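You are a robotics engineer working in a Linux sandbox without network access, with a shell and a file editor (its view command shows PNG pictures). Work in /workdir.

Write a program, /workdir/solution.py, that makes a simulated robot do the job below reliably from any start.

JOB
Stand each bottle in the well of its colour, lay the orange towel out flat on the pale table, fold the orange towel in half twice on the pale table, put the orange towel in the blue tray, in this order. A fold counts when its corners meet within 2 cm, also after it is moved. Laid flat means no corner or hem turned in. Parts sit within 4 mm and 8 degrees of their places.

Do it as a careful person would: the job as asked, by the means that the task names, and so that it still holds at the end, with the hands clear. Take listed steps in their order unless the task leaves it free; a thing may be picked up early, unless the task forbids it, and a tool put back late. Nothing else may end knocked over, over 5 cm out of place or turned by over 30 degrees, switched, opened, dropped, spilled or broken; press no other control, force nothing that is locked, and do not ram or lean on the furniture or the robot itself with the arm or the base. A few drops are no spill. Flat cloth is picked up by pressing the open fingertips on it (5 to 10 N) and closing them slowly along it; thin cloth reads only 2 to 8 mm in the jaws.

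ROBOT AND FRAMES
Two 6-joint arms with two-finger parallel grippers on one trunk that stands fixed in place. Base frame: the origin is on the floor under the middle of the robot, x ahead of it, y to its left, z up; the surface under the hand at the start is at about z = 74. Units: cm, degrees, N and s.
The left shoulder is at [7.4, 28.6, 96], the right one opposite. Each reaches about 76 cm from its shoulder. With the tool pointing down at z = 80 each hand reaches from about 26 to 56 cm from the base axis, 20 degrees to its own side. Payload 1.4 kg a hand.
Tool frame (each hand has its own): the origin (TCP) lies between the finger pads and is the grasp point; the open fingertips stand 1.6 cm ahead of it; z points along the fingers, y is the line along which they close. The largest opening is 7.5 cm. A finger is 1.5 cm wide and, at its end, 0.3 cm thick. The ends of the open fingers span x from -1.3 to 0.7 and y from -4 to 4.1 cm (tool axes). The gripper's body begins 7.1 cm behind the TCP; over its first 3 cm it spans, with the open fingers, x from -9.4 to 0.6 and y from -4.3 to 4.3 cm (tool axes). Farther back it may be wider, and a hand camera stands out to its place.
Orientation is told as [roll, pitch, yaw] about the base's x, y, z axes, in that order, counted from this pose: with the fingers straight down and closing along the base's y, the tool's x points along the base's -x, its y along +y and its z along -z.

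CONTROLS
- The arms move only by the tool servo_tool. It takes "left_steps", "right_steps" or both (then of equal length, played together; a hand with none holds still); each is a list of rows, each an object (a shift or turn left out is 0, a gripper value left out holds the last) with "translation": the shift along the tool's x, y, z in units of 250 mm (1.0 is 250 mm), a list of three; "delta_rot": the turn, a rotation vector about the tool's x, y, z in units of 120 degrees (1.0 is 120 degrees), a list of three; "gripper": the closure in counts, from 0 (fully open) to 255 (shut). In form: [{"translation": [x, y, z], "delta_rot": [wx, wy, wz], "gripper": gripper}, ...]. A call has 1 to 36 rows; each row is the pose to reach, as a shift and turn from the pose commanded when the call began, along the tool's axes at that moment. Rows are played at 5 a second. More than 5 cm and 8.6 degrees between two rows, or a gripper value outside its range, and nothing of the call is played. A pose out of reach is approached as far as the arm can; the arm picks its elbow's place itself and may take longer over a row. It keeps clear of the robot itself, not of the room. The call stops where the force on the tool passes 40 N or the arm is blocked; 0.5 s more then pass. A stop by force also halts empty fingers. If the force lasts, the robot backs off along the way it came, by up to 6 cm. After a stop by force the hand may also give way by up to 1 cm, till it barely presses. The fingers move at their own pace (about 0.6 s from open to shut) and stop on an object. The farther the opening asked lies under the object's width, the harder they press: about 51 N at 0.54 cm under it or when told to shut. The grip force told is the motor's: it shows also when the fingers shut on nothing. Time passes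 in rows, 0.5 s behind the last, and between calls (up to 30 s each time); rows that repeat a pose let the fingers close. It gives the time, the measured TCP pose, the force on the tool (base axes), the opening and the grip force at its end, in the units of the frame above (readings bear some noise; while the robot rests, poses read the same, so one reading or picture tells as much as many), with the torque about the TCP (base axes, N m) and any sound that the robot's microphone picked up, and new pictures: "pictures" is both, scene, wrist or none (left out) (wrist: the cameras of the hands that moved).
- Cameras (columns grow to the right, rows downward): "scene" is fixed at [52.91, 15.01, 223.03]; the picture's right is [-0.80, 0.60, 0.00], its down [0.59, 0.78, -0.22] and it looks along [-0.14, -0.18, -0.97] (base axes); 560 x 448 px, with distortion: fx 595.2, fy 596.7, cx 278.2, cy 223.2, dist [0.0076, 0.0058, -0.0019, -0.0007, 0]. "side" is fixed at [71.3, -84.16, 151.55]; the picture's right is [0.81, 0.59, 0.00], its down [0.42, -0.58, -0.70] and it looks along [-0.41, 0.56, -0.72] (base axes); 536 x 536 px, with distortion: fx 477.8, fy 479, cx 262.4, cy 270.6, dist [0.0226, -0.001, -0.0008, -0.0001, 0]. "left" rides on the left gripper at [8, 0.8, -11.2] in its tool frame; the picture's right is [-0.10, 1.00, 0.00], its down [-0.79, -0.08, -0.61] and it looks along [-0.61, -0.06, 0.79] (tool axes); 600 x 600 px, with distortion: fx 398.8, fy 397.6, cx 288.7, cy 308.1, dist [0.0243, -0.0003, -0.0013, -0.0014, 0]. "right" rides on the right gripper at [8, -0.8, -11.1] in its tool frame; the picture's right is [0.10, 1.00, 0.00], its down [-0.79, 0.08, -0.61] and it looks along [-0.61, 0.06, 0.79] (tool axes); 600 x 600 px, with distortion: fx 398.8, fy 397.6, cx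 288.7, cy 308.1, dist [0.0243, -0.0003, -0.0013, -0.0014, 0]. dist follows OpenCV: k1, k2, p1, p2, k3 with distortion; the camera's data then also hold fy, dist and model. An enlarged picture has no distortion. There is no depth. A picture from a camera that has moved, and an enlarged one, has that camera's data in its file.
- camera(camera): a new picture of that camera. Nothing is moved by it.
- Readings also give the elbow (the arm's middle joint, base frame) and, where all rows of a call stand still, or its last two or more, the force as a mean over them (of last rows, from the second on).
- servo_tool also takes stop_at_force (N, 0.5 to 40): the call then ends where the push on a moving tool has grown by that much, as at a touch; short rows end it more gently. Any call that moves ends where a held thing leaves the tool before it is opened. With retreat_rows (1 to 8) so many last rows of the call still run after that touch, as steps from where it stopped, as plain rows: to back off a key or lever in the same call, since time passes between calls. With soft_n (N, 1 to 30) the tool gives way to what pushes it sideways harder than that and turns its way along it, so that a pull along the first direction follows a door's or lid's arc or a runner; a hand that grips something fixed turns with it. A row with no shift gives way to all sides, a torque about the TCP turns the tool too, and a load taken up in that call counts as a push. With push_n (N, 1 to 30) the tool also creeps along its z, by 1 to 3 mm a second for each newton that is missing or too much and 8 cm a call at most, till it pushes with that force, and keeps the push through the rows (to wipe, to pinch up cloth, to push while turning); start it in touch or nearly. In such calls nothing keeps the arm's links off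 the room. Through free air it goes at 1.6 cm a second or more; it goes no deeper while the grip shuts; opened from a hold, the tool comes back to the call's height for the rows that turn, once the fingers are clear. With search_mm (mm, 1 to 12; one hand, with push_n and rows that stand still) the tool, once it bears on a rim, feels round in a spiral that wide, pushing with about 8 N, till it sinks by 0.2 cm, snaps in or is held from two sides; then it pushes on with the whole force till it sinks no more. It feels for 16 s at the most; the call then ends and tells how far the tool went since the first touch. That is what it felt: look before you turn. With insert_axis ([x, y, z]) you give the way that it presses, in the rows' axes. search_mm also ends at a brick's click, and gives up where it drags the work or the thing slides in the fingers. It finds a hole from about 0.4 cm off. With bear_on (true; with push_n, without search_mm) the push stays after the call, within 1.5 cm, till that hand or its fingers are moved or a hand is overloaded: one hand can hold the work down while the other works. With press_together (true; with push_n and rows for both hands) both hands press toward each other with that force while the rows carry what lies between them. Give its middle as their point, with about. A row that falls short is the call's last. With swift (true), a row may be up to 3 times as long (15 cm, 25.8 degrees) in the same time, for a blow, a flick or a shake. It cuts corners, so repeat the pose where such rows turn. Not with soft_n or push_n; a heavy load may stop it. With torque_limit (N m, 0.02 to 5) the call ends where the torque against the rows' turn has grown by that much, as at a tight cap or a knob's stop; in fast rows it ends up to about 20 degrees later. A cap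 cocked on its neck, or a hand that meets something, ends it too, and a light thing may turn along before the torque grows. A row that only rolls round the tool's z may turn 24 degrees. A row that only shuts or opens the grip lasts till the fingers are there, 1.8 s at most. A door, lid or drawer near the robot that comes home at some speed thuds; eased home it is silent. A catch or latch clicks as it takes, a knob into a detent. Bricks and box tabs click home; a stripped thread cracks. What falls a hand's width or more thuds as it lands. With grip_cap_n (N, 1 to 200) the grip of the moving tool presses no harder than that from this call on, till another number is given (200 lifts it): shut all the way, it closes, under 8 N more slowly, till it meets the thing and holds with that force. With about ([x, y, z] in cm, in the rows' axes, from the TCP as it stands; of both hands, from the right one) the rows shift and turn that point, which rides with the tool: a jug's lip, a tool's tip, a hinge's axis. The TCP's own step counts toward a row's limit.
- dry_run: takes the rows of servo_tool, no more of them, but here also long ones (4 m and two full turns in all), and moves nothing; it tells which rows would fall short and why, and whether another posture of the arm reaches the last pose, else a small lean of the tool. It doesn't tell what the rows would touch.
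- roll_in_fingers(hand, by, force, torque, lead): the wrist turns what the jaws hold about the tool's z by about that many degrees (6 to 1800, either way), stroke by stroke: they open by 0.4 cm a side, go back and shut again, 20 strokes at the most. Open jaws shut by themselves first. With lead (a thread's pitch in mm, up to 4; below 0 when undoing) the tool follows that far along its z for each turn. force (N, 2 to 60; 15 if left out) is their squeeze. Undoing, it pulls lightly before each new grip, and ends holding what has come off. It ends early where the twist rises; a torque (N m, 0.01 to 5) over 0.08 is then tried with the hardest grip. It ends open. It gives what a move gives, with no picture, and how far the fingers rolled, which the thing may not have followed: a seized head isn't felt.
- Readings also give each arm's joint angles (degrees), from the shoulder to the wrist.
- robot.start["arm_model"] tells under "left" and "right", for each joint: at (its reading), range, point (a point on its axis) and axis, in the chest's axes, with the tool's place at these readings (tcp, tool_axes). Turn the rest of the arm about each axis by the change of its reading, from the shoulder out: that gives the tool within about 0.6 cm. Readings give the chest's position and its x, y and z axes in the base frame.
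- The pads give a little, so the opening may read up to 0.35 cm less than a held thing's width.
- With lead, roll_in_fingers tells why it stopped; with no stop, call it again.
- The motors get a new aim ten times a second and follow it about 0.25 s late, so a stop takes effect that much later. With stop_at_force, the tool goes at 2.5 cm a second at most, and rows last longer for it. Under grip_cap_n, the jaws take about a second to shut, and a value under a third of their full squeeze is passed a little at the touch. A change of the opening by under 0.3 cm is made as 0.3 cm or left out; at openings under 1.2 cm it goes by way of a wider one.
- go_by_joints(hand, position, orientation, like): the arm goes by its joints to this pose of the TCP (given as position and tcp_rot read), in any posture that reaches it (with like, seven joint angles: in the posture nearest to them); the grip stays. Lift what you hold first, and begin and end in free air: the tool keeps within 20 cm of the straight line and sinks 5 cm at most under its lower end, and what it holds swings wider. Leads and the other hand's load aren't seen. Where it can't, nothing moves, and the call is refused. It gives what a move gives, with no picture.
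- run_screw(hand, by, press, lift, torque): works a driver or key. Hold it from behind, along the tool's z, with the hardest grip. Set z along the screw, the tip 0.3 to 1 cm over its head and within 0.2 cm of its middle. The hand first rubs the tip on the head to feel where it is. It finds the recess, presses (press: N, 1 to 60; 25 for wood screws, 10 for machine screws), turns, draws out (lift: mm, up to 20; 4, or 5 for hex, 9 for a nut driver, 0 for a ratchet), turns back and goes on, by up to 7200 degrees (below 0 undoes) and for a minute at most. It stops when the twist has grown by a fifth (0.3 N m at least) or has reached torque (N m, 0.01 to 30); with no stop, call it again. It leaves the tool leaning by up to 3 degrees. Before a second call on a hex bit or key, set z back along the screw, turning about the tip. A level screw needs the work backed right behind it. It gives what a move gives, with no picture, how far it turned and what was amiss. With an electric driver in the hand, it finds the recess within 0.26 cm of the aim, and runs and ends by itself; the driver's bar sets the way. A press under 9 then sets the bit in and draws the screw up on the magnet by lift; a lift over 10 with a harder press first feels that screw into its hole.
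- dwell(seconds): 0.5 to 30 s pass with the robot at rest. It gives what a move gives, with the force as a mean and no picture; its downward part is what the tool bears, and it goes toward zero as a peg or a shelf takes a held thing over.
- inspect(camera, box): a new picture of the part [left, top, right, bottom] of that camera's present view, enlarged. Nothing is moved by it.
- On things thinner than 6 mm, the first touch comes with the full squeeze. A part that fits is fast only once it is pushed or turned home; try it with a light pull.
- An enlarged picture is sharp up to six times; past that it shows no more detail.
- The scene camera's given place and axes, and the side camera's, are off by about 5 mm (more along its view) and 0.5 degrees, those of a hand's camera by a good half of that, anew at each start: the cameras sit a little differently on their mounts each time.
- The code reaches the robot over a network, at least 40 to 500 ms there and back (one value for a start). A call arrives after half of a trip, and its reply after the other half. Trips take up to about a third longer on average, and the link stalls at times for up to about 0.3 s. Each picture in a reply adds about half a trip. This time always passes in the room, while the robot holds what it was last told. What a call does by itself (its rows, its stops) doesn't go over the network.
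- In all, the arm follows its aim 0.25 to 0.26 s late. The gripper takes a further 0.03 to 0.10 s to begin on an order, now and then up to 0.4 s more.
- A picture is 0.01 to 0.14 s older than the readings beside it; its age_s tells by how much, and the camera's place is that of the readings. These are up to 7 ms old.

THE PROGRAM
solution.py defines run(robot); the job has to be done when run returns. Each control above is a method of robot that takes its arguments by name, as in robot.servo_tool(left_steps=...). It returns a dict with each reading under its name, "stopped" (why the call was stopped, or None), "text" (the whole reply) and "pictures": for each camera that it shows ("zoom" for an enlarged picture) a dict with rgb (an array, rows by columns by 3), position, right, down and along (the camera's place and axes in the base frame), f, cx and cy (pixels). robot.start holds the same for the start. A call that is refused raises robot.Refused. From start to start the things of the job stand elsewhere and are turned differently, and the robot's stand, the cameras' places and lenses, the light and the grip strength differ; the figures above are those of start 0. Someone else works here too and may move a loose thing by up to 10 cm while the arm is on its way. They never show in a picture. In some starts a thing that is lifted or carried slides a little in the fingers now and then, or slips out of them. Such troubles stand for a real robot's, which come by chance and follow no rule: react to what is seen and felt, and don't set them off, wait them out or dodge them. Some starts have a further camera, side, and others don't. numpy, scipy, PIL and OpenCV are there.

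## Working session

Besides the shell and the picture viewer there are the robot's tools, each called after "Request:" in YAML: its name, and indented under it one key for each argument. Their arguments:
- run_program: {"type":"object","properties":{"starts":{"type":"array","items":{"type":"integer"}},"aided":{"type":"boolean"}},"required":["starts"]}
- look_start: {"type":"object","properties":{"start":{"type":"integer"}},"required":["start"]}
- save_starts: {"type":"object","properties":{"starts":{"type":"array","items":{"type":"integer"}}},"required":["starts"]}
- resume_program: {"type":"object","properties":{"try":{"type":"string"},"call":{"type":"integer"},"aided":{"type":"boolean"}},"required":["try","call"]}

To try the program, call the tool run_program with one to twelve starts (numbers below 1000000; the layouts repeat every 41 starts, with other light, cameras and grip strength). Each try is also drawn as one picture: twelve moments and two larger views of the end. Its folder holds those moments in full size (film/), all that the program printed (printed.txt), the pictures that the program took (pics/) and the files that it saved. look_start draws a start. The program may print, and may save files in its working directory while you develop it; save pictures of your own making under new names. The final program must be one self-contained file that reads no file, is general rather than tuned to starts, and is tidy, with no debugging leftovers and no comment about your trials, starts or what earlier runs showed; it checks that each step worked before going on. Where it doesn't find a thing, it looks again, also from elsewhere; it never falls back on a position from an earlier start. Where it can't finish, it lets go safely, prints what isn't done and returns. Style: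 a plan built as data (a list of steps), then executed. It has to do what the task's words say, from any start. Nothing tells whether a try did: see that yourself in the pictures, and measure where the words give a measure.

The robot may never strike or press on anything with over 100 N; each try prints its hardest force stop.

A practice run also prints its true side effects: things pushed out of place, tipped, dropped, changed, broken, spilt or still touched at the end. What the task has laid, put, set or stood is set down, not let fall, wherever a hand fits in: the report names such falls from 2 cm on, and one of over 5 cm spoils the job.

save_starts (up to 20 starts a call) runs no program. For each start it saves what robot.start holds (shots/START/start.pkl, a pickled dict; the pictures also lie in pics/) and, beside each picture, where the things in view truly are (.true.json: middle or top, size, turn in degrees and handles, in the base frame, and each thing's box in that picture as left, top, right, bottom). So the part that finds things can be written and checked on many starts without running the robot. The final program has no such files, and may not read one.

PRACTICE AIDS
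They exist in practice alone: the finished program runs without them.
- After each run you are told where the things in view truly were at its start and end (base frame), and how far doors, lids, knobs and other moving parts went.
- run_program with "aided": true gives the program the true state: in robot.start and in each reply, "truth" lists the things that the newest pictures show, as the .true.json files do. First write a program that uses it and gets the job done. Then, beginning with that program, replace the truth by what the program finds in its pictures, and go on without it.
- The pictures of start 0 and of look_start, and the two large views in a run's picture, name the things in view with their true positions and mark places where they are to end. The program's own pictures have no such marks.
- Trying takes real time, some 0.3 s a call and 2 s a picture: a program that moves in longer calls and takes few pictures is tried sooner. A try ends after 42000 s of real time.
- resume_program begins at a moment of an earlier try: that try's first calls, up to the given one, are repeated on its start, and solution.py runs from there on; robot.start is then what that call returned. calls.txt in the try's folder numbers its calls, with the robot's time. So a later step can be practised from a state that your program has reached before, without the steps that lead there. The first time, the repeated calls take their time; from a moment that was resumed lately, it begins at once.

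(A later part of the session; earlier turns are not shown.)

```bash
cd /workdir; cat src/p3_calibrate.py src/p4_see.py
```

```text
# ---------------------------------------------------------------- calibration

GRAIN_GRID = Grid((16, -45), (88, 55), 0.125)
WOOD = np.array([170.0, 140.0, 98.0])
# Reach from the shoulder, swing toward the middle, height, lean and spin of the hands.
CALIBRATION_STATIONS = [(29, 30, 94, -5, 55), (41, 20, 91, -6, 45), (57, 15, 95, 35, -10),
                        (42, 18, 92, 15, -65), (31, 15, 96, 10, -20)]


def wood_grain(view, reach=300.0):
    """The bare table in a view from above: its grain, where that shows, and its colour."""
    flat = view.from_above(view.rgb, GRAIN_GRID).astype(np.float32)
    soft = blurred(flat, 1.5) + 1
    red, yellow = np.log(soft[..., 0] / soft[..., 1]), np.log(soft[..., 1] / soft[..., 2])
    bare = (soft[..., 1] > 25) & (red > 0.03) & (red < 0.5) & (yellow > 0.12) & (yellow < 0.85)
    bare &= hull_mask(bare.shape, GRAIN_GRID.pixel(view.pose.p + circle(reach)))
    if bare.sum() < 100:
        return 0 * red, bare, None
    bare &= (abs(red - np.median(red[bare])) < 0.1) & (abs(yellow - np.median(yellow[bare])) < 0.2)
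    colour = np.median(soft[bare], axis=0)
    bare = morph(bare, cv2.MORPH_ERODE, 3)

    def mean(image, sigma):
        return blurred(image * bare, sigma) / (blurred(bare, sigma) + 1e-4)

    light = np.log(flat.mean(2) + 5)
    grain = mean(light, 0.9) - mean(light, 3)
    return bare * grain / np.sqrt(mean(grain ** 2, 5) + 1e-5), bare, colour


def match_grain(chart, view, search):
    """Pairs of table points: where the view puts a patch of grain, and where the chart has it."""
    half = 20
    grain, bare, _ = wood_grain(view, 1.5 * (view.pose.p[2] - TABLE_Z))
    usable = cv2.blur((bare & (chart != 0)).astype(np.float32), (2 * half + 1,) * 2) > 0.75
    wide = half + search
    pairs = []
    for i, j in itertools.product(*(range(wide, n - wide, 24) for n in chart.shape)):
        if not usable[i, j]:
            continue
        score = cv2.matchTemplate(chart[i - wide:i + wide + 1, j - wide:j + wide + 1],
                                  grain[i - half:i + half + 1, j - half:j + half + 1],
                                  cv2.TM_CCOEFF_NORMED)
        a, b = np.unravel_index(score.argmax(), score.shape)
        if score[a, b] > 0.4 and min(a, b) > 0 and max(a, b) < 2 * search:
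            fine = [0.5 * (s[0] - s[2]) / (s[0] - 2 * s[1] + s[2] - 1e-9)
                    for s in (score[a - 1:a + 2, b], score[a, b - 1:b + 2])]
            pairs.append([(i, j), (i + a - search + fine[0], j + b - search + fine[1])])
    return GRAIN_GRID.point(np.reshape(pairs, (-1, 2, 2)))


def locate_camera(chart, view):
    """The pose at which a hand camera's view fits the chart of the grain, or None."""
    view = View(view.rgb, view.K, view.pose)
    for search, tolerance, share in ((40, 0.3, 0.0), (10, 0.15, 0.3), (4, 0.15, 0.55)):
        pairs = match_grain(chart, view, search)
        if len(pairs) < 10:
            return None
        H, agree = cv2.findHomography(pairs[:, 0, :2], pairs[:, 1, :2], cv2.RANSAC, tolerance)
        if H is None or agree.sum() < max(8 + 20 * share, share * len(pairs)):
            return None
        pairs = pairs[agree[:, 0] > 0]

        def misfit(change):
            rays = (pairs[:, 0] - view.pose.p) @ turn_by(change[3:]).T
            eye = view.pose.p + change[:3]
            miss = eye + rays * (TABLE_Z - eye[2]) / rays[:, 2:] - pairs[:, 1]
            return np.r_[miss[:, :2].ravel() / 0.04, change / [1, 1, 1, 3, 3, 3]]

        change = least_squares(misfit, np.zeros(6), loss="soft_l1").x
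        view.pose = Pose(view.pose.p + change[:3], turn_by(change[3:]) @ view.pose.R)
    return view.pose


def recharted(pose, change):
    """A pose after the chart is shifted, turned and scaled (in per cent) on the table."""
    middle, R = np.array([45.0, 0.0, TABLE_Z]), turn("z", change[2])
    return Pose(middle + (pose.p - middle) @ R.T * (1 + change[3] / 100) + at_height(change, 0),
                R @ pose.R)


def fit_errors(rig, sightings):
    """Set the arms' errors from (read tool pose, seen camera pose) pairs; gives the chart's."""
    known = {hand: [stacked(poses) for poses in zip(*pairs)]
             for hand, pairs in sightings.items() if pairs}

    def misfit(values):
        terms = [values[:4] / [1.8, 1.8, 1.3, 0.6]]
        for (hand, arm), errors in zip(rig.arms.items(), values[4:].reshape(2, -1)):
            terms.append((errors - USUAL_ERRORS) / ERROR_SPREAD)
            if hand in known:
                model = arm.camera_pose(known[hand][0], errors)
                seen = recharted(known[hand][1], values[:4])
                miss = np.c_[(seen.p - model.p) / 0.1,
                             turn_vector(seen.R @ model.R.transpose(0, 2, 1)) / 0.22]
                terms.append((miss / (1 + (norm(miss)[:, None] / 6) ** 2) ** 0.3).ravel())
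        return np.concatenate(terms)

    values = np.concatenate([np.zeros(4)] + [arm.errors for arm in rig.arms.values()])
    values = least_squares(misfit, values, max_nfev=15).x
    for arm, errors in zip(rig.arms.values(), values[4:].reshape(2, -1)):
        arm.errors = errors
    dbg("calibration", [len(s) for s in sightings.values()], values[:4], "cost", np.sum(misfit(values) ** 2))  #dbg
    return values[:4]


def chart_table(rig):
    """The grain of the table as the scene camera sees it."""
    tiles = [wood_grain(rig.look_around(np.array([x, y, TABLE_Z]), 24))
             for x, y in itertools.product((38, 66), (-15, 22))]
    colours = [colour for _, _, colour in tiles if colour is not None]
    if not colours:
        raise Trouble("the table is not in the picture")
    rig.balance["scene"] = WOOD / np.mean(colours, axis=0)
    cover = np.maximum(sum(bare.astype(int) for _, bare, _ in tiles), 1)
    return (sum(grain for grain, _, _ in tiles) / cover).astype(np.float32)


def calibrate(rig, room):
    """Find how the arms and the cameras truly lie, and the cameras' colour casts."""
    rig.travel({hand: [Pose(np.clip(arm.aim.p, [0, -30, 96], [60, 30, 130]), arm.aim.R)]
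                for hand, arm in rig.arms.items()})
    clear_view(rig, Grid((26, -30), (70, 35), 6).points(), [])
    chart = chart_table(rig)
    sightings, colours = {hand: [] for hand in HANDS}, {hand: [] for hand in HANDS}
    change = np.zeros(4)
    for visit, (reach, inward, z, lean, spin) in enumerate(2 * CALIBRATION_STATIONS):
        again = visit >= len(CALIBRATION_STATIONS)
        if again and min(map(len, sightings.values())) >= 4:
            break
        approach(rig, {hand: Pose(at_height(shoulder(hand) + (reach + 2 * again)
                                            * heading(-side * inward), z),
                                  attitude(-side * inward, lean) @ turn("z", -side * spin))
                       for hand, side in HANDS.items()}, [], opening=0.0, rest=1)
        for hand, arm in rig.arms.items():
            view = rig.hand_view(hand)
            view.pose = recharted(view.pose, -change)
            seen = locate_camera(chart, view)
            if seen is not None and norm(turn_vector(seen.R @ view.pose.R.T)) < 12:
                sightings[hand].append((arm.read, seen))
                colours[hand].append(wood_grain(view, 45)[2])
        change = fit_errors(rig, sightings)
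    if min(map(len, sightings.values())) < 2:
        raise Trouble("the hand cameras could not be matched to the scene camera")
    rig.scene.pose = recharted(rig.scene.pose, change)
    for hand in HANDS:
        rig.balance[hand] = WOOD / np.median(colours[hand], axis=0)
    room.calibrated = True


# ---------------------------------------------------------------- seeing rigid things

COLOURS = ("red", "purple", "yellow", "blue", "green")
# Hue, its tolerance and the least saturation, on logarithmic colour ratios.
HUES = {"red": (8, 20, 0.55), "purple": (-55, 25, 0.33), "yellow": (85, 13, 0.6),
        "blue": (-138, 26, 0.25), "green": (135, 22, 0.55), "orange": (49, 19, 0.52),
        "pale blue": (-157, 14, 0.22)}
TABLE = Grid((12, -85), (88, 64), 0.25)
BENCH = Grid((13, -12), (64, 64), 0.125)
DIRECTIONS = circle(1, count=36)[:, :2].T

BOTTLE_RADIUS, BOTTLE_HEIGHT = 1.45, 8.0
BOTTLE = np.vstack([circle(1.3), circle(1.42, 0.15), circle(1.42, 5.8), circle(0.83, 7.95)])
HOLDER_SIZE, BOARD_SIZE, TRAY_SIZE = np.array([[24.4, 5.6, 2.8], [26, 19, 0.9], [33, 24, 3.5]])
BOARD_Z = TABLE_Z + BOARD_SIZE[2]
HOLDER_Z = BOARD_Z + HOLDER_SIZE[2]
WELLS = np.outer(np.arange(-2, 3), [4.8, 0, 0])
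RING_RADIUS, WELL_DEPTH = 1.91, 2.3
TRAY = np.vstack([corner + circle(2.2, z) for corner in rectangle(*TRAY_SIZE[:2] - 4.4)
                  for z in (2.0, TRAY_SIZE[2])])

# The pose of the holder's top face, and the place on it of each colour's well.
Holder = namedtuple("Holder", "pose wells")


def tint(view):
    return -np.diff(np.log(blurred(view.rgb, 0.7) * view.balance + 8), axis=-1) - [0.04, 0.08]


def coloured(view, colour, strength=1.0):
    hue, tolerance, least = HUES[colour]
    # Where strong light overexposes the towel, it pales and turns yellowish.
    tints, glare = tint(view), np.clip((view.rgb[..., 0] - 225.0) / 15, 0, 1) * (colour == "orange")
    return ((abs(wrapped(bearing(tints) - hue - 5 * glare)) < tolerance + 5 * glare)
            & (norm(tints) > strength * least - 0.18 * glare))


def mask_from_above(view, mask, grid, z=TABLE_Z):
    return view.from_above(mask.astype(np.float32), grid, z) > 0.5


def broad_patches(view, colour):
    """Where a scene view shows more of a colour than a bottle has, with a margin."""
    broad = morph(mask_from_above(view, coloured(view, colour), TABLE), cv2.MORPH_ERODE, 9)
    return sample(morph(broad, cv2.MORPH_DILATE, 18), TABLE.pixel(view.table_points())) > 0.5


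def wooden(view):
    tints = tint(view)
    return ((abs(bearing(tints) - 65) < 25) & (abs(norm(tints) - 0.33) < 0.2)
            & (view.rgb[..., 1] * view.balance[1] > 55) & ~coloured(view, "orange"))


def behind_plate(view):
    """Where a view shows the plate that bears the arms, with a margin."""
    pixels, plate = np.indices(view.rgb.shape[1::-1]).T, OWN_BODY[0]
    return np.any([view.point(pixels, plate.pose.p[2] + side * plate.half[2])[..., 0] < plate.half[0] + 1.5
                   for side in (1, -1)], axis=0)


def moved(pose, change):
    """A pose that is shifted along the base's axes and turned about its own."""
    return Pose(pose.p + change[:3], pose.R @ turn_by(change[3:]))


def fit_outline(view, mask, shape, guess, spread, hidden=None):
    """The misfit and the pose at which a convex shape has the outline of the mask.

    spread tells how far each of the pose's six values may be from the guess.
    """
    outline = cv2.convexHull(np.argwhere(mask)[:, ::-1])[:, 0]
    seen = outline @ DIRECTIONS
    unseen = view.rgb.max(-1) == 0 if hidden is None else hidden | (view.rgb.max(-1) == 0)
    unseen[[0, -1]] = unseen[:, [0, -1]] = True
    cut_off = sample(morph(unseen, cv2.MORPH_DILATE, 3), outline[seen.argmax(0)]) > 0
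    scale = norm(guess.p - view.pose.p) / view.K[0, 0]

    def misses(values):
        points = placed(moved(guess, values * spread), shape)
        over = (view.pixel(points) @ DIRECTIONS).max(0) - seen.max(0) - 0.3
        return np.where(cut_off, np.minimum(over, 0), over)

    values = least_squares(lambda v: np.r_[misses(v) / 1.5, v], np.zeros(6), loss="soft_l1",
                           max_nfev=25).x
    return scale * np.sqrt(np.mean(misses(values) ** 2)), moved(guess, values * spread)


def ring_masks(view, grid, z):
    """For each colour, its thin traces on a grid."""
    masks = [mask_from_above(view, coloured(view, colour), grid, z) for colour in COLOURS]
    radius = round(0.45 / grid.step)
    return [mask & ~morph(morph(mask, cv2.MORPH_ERODE, radius), cv2.MORPH_DILATE, radius + 2)
            for mask in masks]


def find_holder(view):
    off_ring = abs(norm(Grid.around([0, 0], 2.7, BENCH.step).points(0)) - RING_RADIUS)
    kernel = (off_ring < 0.25) / np.sum(off_ring < 0.25)
    rings = np.stack([cv2.filter2D(mask.astype(np.float32), -1, kernel)
                      for mask in ring_masks(view, BENCH, HOLDER_Z)], -1)
    best = rings.max(-1)
    middles = BENCH.point(np.c_[np.unravel_index(np.argsort(-best, None)[:400], best.shape)], HOLDER_Z)
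    rows = middles[:, None, None] + WELLS @ turn_by(-np.arange(180)[:, None] * UP)
    # A well may be hidden, but it is not where the table shows.
    wood = view.from_above(wooden(view).astype(np.float32), BENCH, HOLDER_Z)
    best -= 0.3 * (cv2.filter2D(wood, -1, kernel) > 0.7)
    scores = sample(best, BENCH.pixel(rows).reshape(len(middles), -1, 2)).reshape(-1, 5).sum(-1)
    dbg("holder score", scores.max())  #dbg
    if scores.max() < 1.0:
        raise Trouble("the bottle holder is not in sight")
    row = rows.reshape(-1, 5, 3)[scores.argmax()]
    order = linear_sum_assignment(-sample(rings, BENCH.pixel(row)))[1]
    wells = {COLOURS[k]: well for k, well in zip(order, WELLS)}
    return fit_holder(view, Holder(frame(row[2], bearing(row[4] - row[0])), wells))


def fit_holder(view, holder):
    """The holder where this view shows its rings, which must be near where they are expected."""
    guess = frame(at_height(holder.pose.p, HOLDER_Z), bearing(holder.pose.R[:, 0]))
    grid, spread = Grid.around(guess.p, 13.5, 0.06), np.array([0.7, 0.7, 0.1, 0.4, 0.4, 2.0])
    traces = [grid.point(np.argwhere(mask)[::3], HOLDER_Z) for mask in ring_masks(view, grid, HOLDER_Z)]
    wells = np.repeat([holder.wells[colour] for colour in COLOURS], list(map(len, traces)), axis=0)
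    rays = np.vstack(traces) - view.pose.p

    def off_ring(values):
        pose = moved(guess, values * spread)
        eye, slopes = local(pose, view.pose.p), rays @ pose.R
        return norm(eye - slopes * eye[2] / slopes[:, 2:] - wells) - RING_RADIUS

    values = np.zeros(6)
    for band in (1.2, 0.6, 0.35):
        near = abs(off_ring(values)) < band
        if near.sum() < 250:
            raise Trouble("the bottle holder is not where it was")
        weights = near * 40 / norm(rays)
        values = least_squares(lambda v: np.r_[weights * off_ring(v), v], values).x
    if near.sum() < 0.75 * np.sum(abs(off_ring(values)) < 0.8):
        raise Trouble("the bottle holder is not where it was")
    dbg("holder fit", near.sum(), np.sum(abs(off_ring(values)) < 0.8), off_ring(values)[near].std(), values * spread)  #dbg
    return holder._replace(pose=moved(guess, values * spread))


def fit_bottle(view, colour, holder, region, fit, barred=False):
    """The pose that fit gives for a bottle within the hull of some points.

    Its label cuts a bottle's picture in pieces, but not every piece nearby need be one of them.
    """
    mask = coloured(view, colour) & (hull_mask(view.rgb.shape, view.pixel(region)) > barred)
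    well = holder.wells[colour]
    scale = view.K[0, 0] / norm(placed(holder.pose, well) - view.pose.p)
    ring = np.vstack([well + circle(2.7), well + rectangle(4, 5.6) - 2.5 * UP])
    mask &= (~hull_mask(mask.shape, view.pixel(placed(holder.pose, ring)))
             | morph(mask, cv2.MORPH_OPEN, int(np.ceil(0.33 * scale))))
    scale = view.K[0, 0] / norm(np.mean(region, axis=0) - view.pose.p)
    parts = patches(mask, 0.25 * scale ** 2)
    if not parts or parts[0].sum() < 2 * scale ** 2:
        raise Trouble(f"the {colour} bottle is not in sight")
    apart = cv2.distanceTransform((~parts[0]).astype(np.uint8), cv2.DIST_L2, 3) / scale
    parts = sorted((part for part in parts if apart[part].min() < 3.8), key=lambda part: apart[part].min())
    masks = np.cumsum(parts, axis=0) > 0
    fits = [fit(mask) for mask in masks]
    best = np.argmin([misfit - mask.sum() / masks[-1].sum() for mask, (misfit, _) in zip(masks, fits)])
    dbg("pieces", colour, [round(float(fit[0]), 2) for fit in fits], best)  #dbg
    if fits[best][0] > 0.65:
        raise Trouble(f"the {colour} bottle cannot be made out")
    return fits[best][1]


def lying_pose(spot, facing):
    return Pose(spot + BOTTLE_RADIUS * UP - BOTTLE_HEIGHT / 2 * heading(facing),
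                turn_by(np.multiply.outer(facing, UP)) @ turn("y", 90))


def stands(bottle):
    return bottle.R[2, 2] > 0.7


def refit_bottle(view, mask, guess, hidden=None):
    """Fit a resting bottle, which can only be shifted and turned on what bears it."""
    spread = np.array([3, 3, 0, 0 if stands(guess) else 30, 0, 0])
    return fit_outline(view, mask, BOTTLE, guess, spread, hidden)


def shows_seated(view, room, colour):
    """Whether a bottle's top shows over its well, if only palely where it glints."""
    top = placed(room.over_well(colour, -WELL_DEPTH), np.vstack([circle(1, 6.1), circle(0.6, 7.5)]))
    return sample(coloured(view, colour, 0.45), view.pixel(top)).mean() > 0.75


def find_bottle(room, colour, view):
    """The pose of a bottle: its origin is the middle of its bottom, and z points to its cap."""
    # A bottle may go on behind another one, and wherever the view is as colourless as its label.
    blank = morph(morph(norm(tint(view)) < 0.17, cv2.MORPH_OPEN, 2), cv2.MORPH_DILATE, 3)
    hidden = np.any([blank] + [coloured(view, other) for other in COLOURS if other != colour], axis=0)

    def doubt(fitted):
        return fitted[0] + 0.15 * min(room.missed[colour, stands(fitted[1])], 2)

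    def fit(mask):
        pixels = np.argwhere(mask)[:, ::-1]
        foot, trace = view.point(pixels.mean(0), BOARD_Z + 3.8), view.point(pixels, TABLE_Z + BOTTLE_RADIUS)
        along = bearing(np.linalg.eigh(np.cov(trace.T))[1][:, 2])
        foot, spot = (at_height(point, room.ground(point)) for point in (foot, trace.mean(0)))
        guesses = [frame(foot, 0)] + [lying_pose(spot, along + 90 * k) for k in range(4)]
        pose = min((refit_bottle(view, mask, guess, hidden) for guess in guesses), key=doubt)[1]
        level = room.ground(placed(pose, 3 * UP)) + BOTTLE_RADIUS * (not stands(pose))
        return refit_bottle(view, mask, Pose(at_height(pose.p, level), pose.R), hidden)

    if shows_seated(view, room, colour):
        return room.over_well(colour, -WELL_DEPTH)
    region = placed(room.wall, rectangle(90, 100) + [0, -50.1, 2])
    pose = fit_bottle(view, colour, room.holder, region, fit, broad_patches(view, "pale blue"))
    dbg("bottle", colour, pose.p, pose.R[:, 2])  #dbg
    return pose


def find_board(view, holder):
    """The pose of the board along which the holder lies, from where the wood turns paler and less red."""
    grid = Grid.around(holder.pose.p, 38, 0.2)
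    bare = morph(mask_from_above(view, wooden(view), grid, BOARD_Z), cv2.MORPH_ERODE, 2)
    pale = (np.log(view.rgb.mean(2) + 8) - 7 * tint(view)[..., 0]).astype(np.float32)
    slopes = [blurred(bare * slope, 1.2) for slope in np.gradient(view.from_above(pale, grid, BOARD_Z))]
    cells = np.round(BOARD_SIZE[:2] / grid.step).astype(int)
    offsets = grid.points(0) - at_height(holder.pose.p, 0)
    candidates = []
    for yaw in bearing(holder.pose.R[:, 0]) + np.arange(-36, 37, 1.5):
        R = turn("z", yaw)
        pixels = grid.pixel(holder.pose.p + offsets @ R.T)
        score = -9.0 * (norm(offsets) > 20)
        for k, window in enumerate([(cells[1], 1), (1, cells[0])]):
            across = sample(R[0, k] * slopes[0] + R[1, k] * slopes[1], pixels)
            rise = cv2.blur(np.clip(across, -0.1, 0.1), window)
            score += sum(np.sqrt(np.maximum(side * np.roll(rise, side * cells[k] // 2, k), 0)) for side in (1, -1))
        middle = holder.pose.p + R @ offsets.reshape(-1, 3)[score.argmax()]
        candidates.append((score.max(), Pose(at_height(middle, TABLE_Z), R)))
    return max(candidates, key=itemgetter(0))[1]


def find_wall(view):
    """A frame at the table's left end, where a wall stands; its y points into the wall."""
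    wood = morph(mask_from_above(view, wooden(view), TABLE), cv2.MORPH_OPEN, 3)
    top = (patches(wood) or [wood])[0]
    rows = np.arange(30, 200, 5)
    ends = TABLE.point(np.c_[rows, top.shape[1] - top[rows, ::-1].argmax(1)])
    lines = [frame(end, facing) for end in ends for facing in range(-4, 5)]

    def support(line):
        beyond = local(line, ends)[:, 1]
        return np.sum(abs(beyond) < 0.3) - 2 * np.sum(beyond > 1)

    return max(lines, key=support)


def fit_tray(view, mask, hidden):
    """The tray's frame, unless the mask fits it badly, or crosswise about as well."""
    trace = view.point(np.argwhere(mask)[:, ::-1], TABLE_Z + TRAY_SIZE[2])
    middle, _, yaw = cv2.minAreaRect(trace[:, :2].astype(np.float32))
    (misfit, pose), *others = sorted((fit_outline(
        view, mask, TRAY, frame(at_height(middle, TABLE_Z), facing), np.array([20, 20, 0, 0, 0, 60]), hidden)
        for facing in (0, yaw, yaw + 90)), key=itemgetter(0))
    crosswise = min((rival for rival, other in others if abs(other.R[:, 0] @ pose.R[:, 0]) < 0.8), default=9)
    dbg("tray", misfit, pose.p, bearing(pose.R[:, 0]), crosswise)  #dbg
    if misfit > min(0.8, crosswise - 0.3):
        raise Trouble("the blue tray cannot be made out")
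    # The tray is only ever turned to the right, so this range of bearings keeps its two ends apart.
    return frame(pose.p, (bearing(pose.R[:, 0]) + 125) % 180 - 125)


def find_tray(view, hidden):
    """An arm or the towel may cut the tray's picture in pieces, but not every piece need be one of them."""
    region = hull_mask(view.rgb.shape, view.pixel(TABLE.corners())) & ~behind_plate(view)
    hidden = hidden | coloured(view, "orange") | behind_plate(view)
    scale = view.K[0, 0] / (view.pose.p[2] - TABLE_Z)
    parts = patches(morph(coloured(view, "pale blue") & region, cv2.MORPH_OPEN, 2), 12 * scale ** 2)
    if not parts or parts[0].sum() < 80 * scale ** 2:
        raise Trouble("the blue tray is not in sight")
    middles = np.array([np.argwhere(part).mean(0) / scale for part in parts])
    apart = norm(middles - middles[0])
    masks = np.cumsum([parts[k] for k in np.argsort(apart) if apart[k] < 32], axis=0) > 0
    return first_found(lambda mask: fit_tray(view, mask, hidden), masks[::-1])


def slab(pose, size, rounding=0.0, berth=0.0):
    return Box(shifted(pose, size[2] / 2 * UP), size / 2 - rounding, rounding, berth)


def tray_walls(tray):
    length, width, height = TRAY_SIZE
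    return [slab(shifted(tray, tray.R @ [x * length / 2, y * width / 2, 0]),
                 np.array([abs(y) * length, abs(x) * width, height]) + 0.2)
            for x, y in ((1, 0), (-1, 0), (0, 1), (0, -1))]


class Room:
    """What is known of the things of the job."""

    def __init__(self):
        self.wall = self.board = self.tray = self.tray_home = self.holder = self.held = None
        self.bottles, self.tries, self.missed, self.calibrated = {}, Counter(), Counter(), False
        # Points of the towel, its outline and its top layer's, and how it was last handled.
        self.cloth, self.towel, self.top = np.zeros((0, 3)), None, None
        self.misses, self.laid, self.lead, self.layers = 0, None, "right", 1
        # The corners under a fold that is yet to be measured, the far corners' places layer by
        # layer, and the widest gap between them.
        self.under, self.stack, self.gap = None, np.zeros((1, 2, 2)), np.inf

    def in_tray(self):
        """The share of the towel's outline that lies within the tray."""
        if not (self.towel and self.tray):
            return 0.0
        return np.all(abs(local(self.tray, self.towel.points))[:, :2] < TRAY_SIZE[:2] / 2, axis=1).mean()

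    def off_towel(self, points):
        return np.min(norm(points[:, None] - self.cloth), axis=1, initial=99)

    def ground(self, point):
        on_board = np.all(abs(local(self.board, point))[..., :2] < BOARD_SIZE[:2] / 2 + 0.7, -1)
        return np.where(on_board, BOARD_Z, TABLE_Z)

    def over_well(self, colour, height, facing=0):
        pose, wells = self.holder
        return Pose(placed(pose, wells[colour] + height * UP), pose.R @ turn("z", facing))

    def seated(self, colour):
        bottle = self.bottles.get(colour)
        return bool(bottle and norm(bottle.p - self.over_well(colour, -WELL_DEPTH).p) < 0.7)

    def refit_holder(self, view):
        """Correct the holder's pose, and with it those of the bottles in its wells."""
        seated, self.holder = list(filter(self.seated, COLOURS)), fit_holder(view, self.holder)
        self.bottles.update({colour: self.over_well(colour, -WELL_DEPTH) for colour in seated})

    def obstacles(self, but=()):
        berth = 1.2 * all(map(self.seated, COLOURS))
        boxes = {colour: Box(Pose(placed(bottle, 4 * UP), bottle.R), 2.8 * UP, BOTTLE_RADIUS, berth)
                 for colour, bottle in self.bottles.items()}
        if self.wall:
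            boxes["wall"] = slab(shifted(self.wall, [0, 5, -10]), np.array([200, 10, 200]))
        if self.holder:
            boxes["holder"] = slab(shifted(self.holder.pose, -HOLDER_SIZE[2] * UP), HOLDER_SIZE)
        if self.board:
            boxes["board"] = slab(self.board, BOARD_SIZE)
        if self.tray:
            boxes["tray"] = slab(self.tray, TRAY_SIZE, 0.5, 0.8)
        if "tray" not in but and self.in_tray() > 0.4:
            return self.obstacles([*but, "tray"]) + tray_walls(self.tray)
        return [box for name, box in boxes.items() if name not in but]
```

```bash
cd /workdir; cat src/p6_towel_see.py src/p7_cloth.py
```

```text
# ---------------------------------------------------------------- seeing the towel

TOWEL_LENGTH, TOWEL_WIDTH, LAYER = 44.8, 29.8, 0.6
# Points of the outline, anticlockwise and a quarter of a cm apart, and which of them are truly
# the towel's edge rather than that of the picture or of an arm.
Outline = namedtuple("Outline", "points sure")
# inward halves the corner; flaw is near 0 where it is square and sharp, with straight sides.
Corner = namedtuple("Corner", "point inward angle flaw")
# Corners and sides run anticlockwise from the near left; ragged is the outline's distance from them.
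Sheet = namedtuple("Sheet", "pose corners sides ragged")


def find_towel(view, hidden, height=LAYER):
    """The towel's outline in a view; hidden tells which points of the table cannot be seen."""
    orange = coloured(view, "orange")
    parts = patches(morph(mask_from_above(view, orange, TABLE), cv2.MORPH_OPEN, 3), 900)
    if not parts:
        raise Trouble("the orange towel is not in sight")
    extent = TABLE.point(np.argwhere(parts[0]))
    grid = Grid(extent.min(0) - 5, extent.max(0) + 5, 0.08)
    mask = morph(mask_from_above(view, orange, grid, TABLE_Z + 0.7 * height), cv2.MORPH_OPEN, 2)
    points = traced(mask, grid)
    beside = points + 0.7 * unit(np.cross(np.roll(points, -2, 0) - np.roll(points, 2, 0), UP))
    on_wood = minimum_filter1d(sample(wooden(view), view.pixel(beside)), 7, mode="wrap") > 0.9
    return Outline(points, view.shows(points, 4) & (on_wood | ~hidden(points)))


def traced(mask, grid):
    contours = cv2.findContours(mask.astype(np.uint8), cv2.RETR_EXTERNAL, cv2.CHAIN_APPROX_NONE)[0]
    if not contours:
        raise Trouble("the orange towel cannot be made out")
    points = smoothed(grid.point(max(contours, key=cv2.contourArea)[:, 0, ::-1]), 2)
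    along = np.r_[0, np.cumsum(norm(np.diff(points, axis=0)))]
    return np.stack([np.interp(np.arange(0, along[-1], 0.25), along, v) for v in points.T], -1)


def sharp_edges(shade, step):
    """How much more a picture changes across a short line than it does round about."""
    offsets, rises = at_height(step * (np.indices((31, 31)).T - 15), 0), []
    for facing in range(0, 180, 12):
        across, along, _ = (offsets @ turn("z", facing)).T
        kernels = (across * np.exp(-(across / width) ** 2 - (along / 0.7) ** 2) for width in (0.13, 0.45))
        fine, broad = (cv2.filter2D(shade, -1, kernel / np.sum(kernel * across)) for kernel in kernels)
        rises.append(np.minimum(abs(fine), (fine - broad) * np.sign(fine)))
    return np.max(rises, axis=0)


def find_top(view, outline, height):
    """The outline of the towel's top layer, whose edges shade the layers under it."""
    grid, z = Grid(outline.points.min(0) - 2, outline.points.max(0) + 2, 0.08), TABLE_Z + height
    cloth = mask_from_above(view, coloured(view, "orange"), grid, z)
    green = view.from_above(view.rgb[..., 1].astype(np.float32), grid, z)
    edges = sharp_edges(np.log(green + 10), grid.step)
    plain = morph(cloth & (edges < 2.4 * np.median(edges[cloth])), cv2.MORPH_ERODE, 3)
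    points = traced(morph((patches(plain) or [plain])[0], cv2.MORPH_DILATE, 6) & cloth, grid)
    return Outline(points, view.shows(points, 4))


def smoothed(loop, sigma):
    return gaussian_filter1d(loop, sigma, axis=0, mode="wrap")


def area_within(points):
    return np.cross(points, np.roll(points, -1, 0))[:, 2].sum() / 2


def find_corners(outline):
    """All places where the outline juts out."""
    loop = smoothed(outline.points, 1.2)
    near, middle, far = (np.array([np.roll(loop, -k, 0), np.roll(loop, k, 0)]) for k in (4, 10, 16))
    sides = unit(far - near)
    angle = (bearing(sides[1]) - bearing(sides[0])) % 360
    bent = norm(np.cross(middle - near, sides)).sum(0)
    blunt = norm(np.cross(outline.points - near, sides)).sum(0)
    flaw = ((angle - 88) / 15) ** 2 + (bent / 0.2) ** 2 + (np.maximum(blunt - 0.25, 0) / 0.3) ** 2
    jut = (bearing(middle[1] - loop) - bearing(middle[0] - loop)) % 360
    peaks = ((jut == minimum_filter1d(jut, 21, mode="wrap")) & (jut < 155)
             & minimum_filter1d(outline.sure, 17, mode="wrap"))
    inward = unit(np.cross(UP, middle[0] - middle[1]))
    return [Corner(outline.points[k], inward[k], angle[k], flaw[k]) for k in np.flatnonzero(peaks)]


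def sight_lowest(view):
    """The line of sight to the lowest point of the hanging towel, if that is in view.

    Seen edge-on against the light, that point is a thin and pale spike.
    """
    pale = morph(coloured(view, "orange", 0.85), cv2.MORPH_OPEN, 1)
    for part in patches(morph(coloured(view, "orange"), cv2.MORPH_OPEN, 3), 1500):
        for _ in range(14):
            part = morph(part, cv2.MORPH_DILATE, 5) & pale
        rays = unit(view.ray(np.argwhere(part)[:, ::-1]))
        if rays[:, 2].max() > 0.4:
            dbg_lowest(view, part, unit(rays[rays[:, 2] < rays[:, 2].min() + 0.015].mean(0)))  #dbg
            return view.pose.p, unit(rays[rays[:, 2] < rays[:, 2].min() + 0.015].mean(0))
    return None


def crossing(sights, guess):
    """The point nearest to lines of sight, and by how much they miss it; guess settles what they leave open."""
    def misses(point):
        return np.array([np.cross(point - eye, ray) for eye, ray in sights])

    point = least_squares(lambda point: np.append(misses(point), 0.06 * (point - guess)[:2]), guess).x
    return point, norm(misses(point)).max()


def edge_between(left, right):
    """A frame in the middle of an edge, with its y toward the left end."""
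    return frame(at_height((left + right) / 2, TABLE_Z), bearing(left - right) - 90)


def fit_sheet(outline):
    """The four-sided figure that is nearest to an outline."""
    facing = (cv2.minAreaRect(outline.points[:, :2].astype(np.float32))[2] + 45) % 90 - 45
    corners = outline.points[(outline.points @ heading(facing + 135 + 90 * np.arange(4)).T).argmax(0)]
    sides = np.roll(corners, -1, 0) - corners
    inside = np.cross(unit(sides), outline.points[:, None] - corners)[..., 2].min(1)
    facing = bearing(sides[1] - sides[3] + np.cross(UP, sides[0] - sides[2]))
    return Sheet(frame(corners.mean(0), facing), corners, norm(sides), abs(inside).max())


def find_far_edge(outline, near, width):
    """The frame of the edge that stays on the table while the one at near is lifted."""
    points = outline.points[outline.sure]
    points = points[local(near, points)[:, 0] > 12]
    if len(points) < 40:
        raise Trouble("the towel's far edge is not in sight")
    guess = Pose(placed(near, [np.percentile(local(near, points)[:, 0], 85), 0, 0]), near.R)
    points = points[local(guess, points)[:, 0] > -9]
    spread = np.array([5, 2, 0, 0, 0, 8])

    def misses(values):
        seen = local(moved(guess, values * spread), points)
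        return np.r_[np.maximum(seen[:, 0], abs(seen[:, 1]) - width / 2) / 0.3, values]

    return moved(guess, spread * least_squares(misses, np.zeros(6), loss="soft_l1").x)


def corner_reach(points, pose, radius=1.0):
    """How far points reach outward along both axes of a frame, at its far and its near corners."""
    seen = local(pose, points)[:, :2] * np.array([[1, 1], [1, -1], [-1, 1], [-1, -1]])[:, None]
    return np.array([q[norm(q - q[q.sum(1).argmax()]) < radius].max(0) for q in seen])
# ---------------------------------------------------------------- handling cloth

EMPTY_JAWS = 0.03
SPLAY = 36.0
FIRST_LIFT = 3.5 * UP
TILTS = np.hstack([combinations(*[range(-105, 106, 15)] * 3), combinations(*[range(-10, 11, 5)] * 3)]).T
TILTS = TILTS[norm(TILTS) <= 106]
PLATE_BERTH = OWN_BODY[0]._replace(rounding=1.5)

# One finger pins the cloth at the anchor. The other starts outside it, lower by the tilt, and
# sweeps along the bearing inward.
Pinch = namedtuple("Pinch", "anchor inward opening tilt")


def best_pair(poses, costs):
    """The least cost for one or both hands, and the pose or row of poses that each takes for it."""
    if len(poses) == 1:
        (hand, total), = costs.items()
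        return total.min(), {hand: chosen(poses[hand], total.argmin())}
    few = {hand: np.argsort(costs[hand])[:90] for hand in HANDS}
    (left, radii), (right, _) = (arm_balls(hand, chosen(poses[hand], few[hand]), HAND_ROOM)
                                 for hand in HANDS)
    gap = norm(left[:, None, ..., :7, None, :] - right[..., None, :7, :]) - radii[:7, None] - radii[:7]
    total = (costs["left"][few["left"], None] + costs["right"][few["right"]]
             + tightness(gap.reshape(*gap.shape[:2], -1).min(-1)))
    picks = np.unravel_index(total.argmin(), total.shape)
    return total.min(), {hand: chosen(poses[hand], few[hand][k]) for hand, k in zip(HANDS, picks)}


def to_inner_finger(pinch, R):
    return R[..., 1] * np.sign(R[..., 1] @ heading(pinch.inward))[..., None]


def closed_to(pinch, pose, width):
    """The pose at which jaws that have closed to this width keep to the anchor and to the table."""
    return shifted(pose, (pinch.opening - width) / 2 * to_inner_finger(pinch, pose.R) * [1, 1, -1])


def plan_pinches(rig, pinches, obstacles, freedom, then=None, yaws=(90, -90), leans=range(-30, 43, 6),
                 play=20):
    """The cost and the hands' poses for their pinches.

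    freedom tells how far the jaws may turn. then gives each hand a motion that is to follow, and
    play how far they may turn during that.
    """
    off, flip, lean = combinations(freedom * np.arange(-2, 3) / 1.5, yaws, leans)
    poses, costs, obstacles = {}, {}, obstacles + [PLATE_BERTH]
    for hand, pinch in pinches.items():
        R = (attitude(pinch.inward + flip + off, 0, -np.sign(flip) * pinch.tilt)
             @ turn_by(np.outer(lean, [0, -1, 0])))
        tips = pinch.anchor - pinch.opening / 2 * to_inner_finger(pinch, R)
        # A leaning finger stands on one corner of its end.
        tips += 0.5 * R[..., 0] * np.clip(3 * R[:, 2:, 0], -1, 1)
        poses[hand] = low = tip_pose(tips, R)
        other = rig.arms[opposite(hand)].aim if len(pinches) == 1 else None
        costs[hand] = (off / freedom) ** 2 + (lean / 25) ** 2 + sum(
            awkwardness(rig, hand, pose, obstacles, opening, other) / 2.5 for pose, opening in (
                (aloft(low), pinch.opening), (shifted(low, 7 * UP), pinch.opening),
                (low, pinch.opening), (closed_to(pinch, low, 1.0), 1.0)))
        if then:
            later = awkwardness(rig, hand, joined(then[hand], low), obstacles)
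            change = np.hypot(np.subtract.outer(off + flip, off + flip), np.subtract.outer(lean, lean))
            costs[hand] += np.minimum((later + (change / play) ** 2).min(1), 30)
    return best_pair(poses, costs)


def hover(rig, poses, obstacles, opening):
    """Bring open hands a little over their poses, from above."""
    approach(rig, {hand: aloft(pose) for hand, pose in poses.items()}, obstacles, opening=opening)
    rig.travel({hand: [shifted(pose, z * UP) for z in (7, 5)] for hand, pose in poses.items()})


def gather(rig, hand, pinch, pose):
    """Press open fingertips on the cloth, and close them along it."""
    widths = np.r_[[pinch.opening] * 4, np.arange(pinch.opening, 1.2, -0.5), 0]
    # Rows in which a hand stands still would each wait for the fingers.
    way = {hand: [shifted(closed_to(pinch, pose, width), 0.12 * (1 - k % 2) * pose.R[:, 0])
                  for k, width in enumerate(widths)]}
    pressing = {"push_n": 6, "insert_axis": (-UP @ pose.R).tolist()}
    stopped = rig.move(way, opening=widths, **pressing)
    if stopped and rig.arms[hand].opening > pinch.opening - 1:
        stopped = rig.move(way, opening=widths, loaded=True)
    if stopped:
        rig.set_jaws([hand], 0.0, **pressing)


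def pinch_cloth(rig, pinches, poses, obstacles, thickness=EMPTY_JAWS):
    """Pinch up cloth of at least this thickness; gives where each hand's inner finger came down on it."""
    rig.travel({hand: [shifted(pose, z * UP) for z in (2.8, 1.6, 0.9, 0.4, 0)] for hand, pose in poses.items()},
               loaded=True)
    pinned = {hand: pinches[hand].anchor + rig.arms[hand].pose.p - pose.p for hand, pose in poses.items()}
    for hand, pose in poses.items():
        gather(rig, hand, pinches[hand], pose)
    dbg("dragged", [rig.arms[h].tip - pinned[h] for h in poses], [rig.arms[h].opening for h in poses])  #dbg
    if min(rig.arms[hand].opening for hand in poses) < thickness:
        let_go(rig, {hand: -heading(pinches[hand].inward) for hand in poses}, obstacles)
        raise Trouble("a pinch missed the cloth, or a layer of it")
    rig.travel({hand: [Pose(rig.arms[hand].pose.p + FIRST_LIFT, pose.R)] for hand, pose in poses.items()},
               speed=8)
    check_hold(rig, poses)
    return pinned


def holding(rig):
    return [hand for hand, arm in rig.arms.items() if EMPTY_JAWS < arm.opening < 3]


def check_hold(rig, hands):
    for hand in hands:
        if hand not in holding(rig):
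            raise Trouble(f"the {hand} hand holds no cloth")


def pursue(rig, ways, **options):
    """Lead hands through their waypoints, going on where a pose between two of them falls short."""
    hand = next(iter(ways))
    for _ in range(4):
        path = stacked([rig.arms[hand].aim] + ways[hand]).p
        stopped = rig.move(ways, **options)
        if stopped != OUT_OF_REACH:
            break
        away = norm(path - rig.arms[hand].pose.p)
        passed = np.argmin(away[:-1] + away[1:] - norm(np.diff(path, axis=0)))
        ways = {name: way[passed:] for name, way in ways.items()}
    return stopped


def carry(rig, stations, obstacles, pitching=0.5, **options):
    """Lead held cloth through stations.

    A station is ({hand: the fingertip's place with the tool's axes}, how far these may turn).
    pitching is what a turn about the line between the hands costs, as against other turns.
    """
    poses = {hand: arm.aim for hand, arm in rig.arms.items()}
    ways, obstacles = {hand: [] for hand in stations[0][0]}, obstacles + [PLATE_BERTH]
    for tips, freedom in stations:
        between = unit(tips["left"].p - tips["right"].p) if len(tips) > 1 else np.zeros(3)
        tilts = TILTS @ turn("z", -bearing(between))
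        turned = (norm(tilts) ** 2 + (pitching - 1) * (tilts @ between) ** 2) / freedom ** 2
        choices, costs = {}, {}
        for hand, tip in tips.items():
            choices[hand] = tip_pose(tip.p, turn_by(tilts) @ tip.R)
            motion = norm(inverse(hand, choices[hand]) - inverse(hand, poses[hand]))
            other = None if len(tips) > 1 else poses[opposite(hand)]
            costs[hand] = (turned + (motion / 120) ** 2
                           + awkwardness(rig, hand, choices[hand], obstacles, other=other))
        cost, best = best_pair(choices, costs)
        dbg("  carry", [(h[0], tips[h].p, turn_vector(best[h].R @ tips[h].R.T).round()) for h in tips], cost)  #dbg
        if np.isinf(cost):
            raise Trouble("the cloth cannot be carried there")
        poses.update(best)
        for hand in tips:
            ways[hand].append(best[hand])
    stopped = pursue(rig, ways, loaded=len(ways) > 1, **options)
    arrived = all(norm(rig.arms[hand].pose.p - way[-1].p) < 2.5 for hand, way in ways.items())
    if stopped and not arrived and (stopped == OUT_OF_REACH or "stop_at_force" not in options):
        raise Trouble(stopped)
    check_hold(rig, ways)


def station(yaws, line, ahead, height, span, splay, freedom, lean=0.0):
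    """Hands over a line on the table; splay turns their jaws toward the corners' diagonals.

    ahead, height, splay and lean are for both hands alike, or pairs for the left and the right one.
    """
    rows = np.transpose(np.broadcast_arrays(ahead, [span / 2, -span / 2], height, splay, lean))
    return {hand: Pose(placed(line, row[:3]),
                       line.R @ turn("y", -row[4]) @ attitude(yaws[hand] + HANDS[hand] * row[3]))
            for hand, row in zip(HANDS, rows) if hand in yaws}, freedom


def paired(hand, own, other):
    """A hand's own value and the other hand's, as a pair for the left and the right one."""
    return (own, other) if hand == "left" else (other, own)


def yaw_to_cloth(pinch, pose):
    return 90 * np.sign(wrapped(yaw_of(pose.R) - pinch.inward))


def let_go(rig, outward, obstacles, dabs=()):
    """Open the jaws with the inner fingers at rest, and leave each the way that its hem points.

    On their way these fingers dab the hem down, at the given distances.
    """
    aims, widths = {hand: rig.arms[hand].aim for hand in outward}, np.arange(1.5, 5.6)

    def leg(hand, width, along, rise):
        aim = aims[hand]
        drift = aim.R[:, 1] * np.sign(aim.R[:, 1] @ outward[hand])
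        pose = shifted(aim, drift * (width - 0.5) / 2 + along * outward[hand] + rise * UP)
        lowest = placed(pose, FINGERTIP)[2] - abs(drift[2]) * width / 2
        return shifted(pose, max(TABLE_Z + 0.9 - lowest, 0) * UP)

    def room_along(hand, way):
        return min(clearance(hand, stacked(way), obstacles + [PLATE_BERTH], widths[-1]).min(), 0.3)

    rig.move({hand: [leg(hand, w, 0, 0) for w in widths] for hand in aims}, opening=widths, loaded=True)
    # A hem that is to be dabbed at its very end is first left free to spring open.
    path = [(0, 2.2), (dabs[0] - 1, 1)] if dabs and dabs[0] > 1 else []
    path += [(at + 0.2 * k, rise) for at in dabs for k, rise in enumerate((0.2, -1.1, -1.1, 0.3))]
    path += [(dabs[-1] + 1, 2), (dabs[-1] + 1.2, 4)] if dabs else [(0.6, 0.3), (1, 2), (1.5, 4)]
    rig.move({hand: max(([leg(hand, widths[-1], share * along, rise) for along, rise in path]
                         for share in (1, 0.5, 0)), key=partial(room_along, hand)) for hand in aims},
             speed=8, loaded=True)
    raise_hands(rig, obstacles, outward)
```

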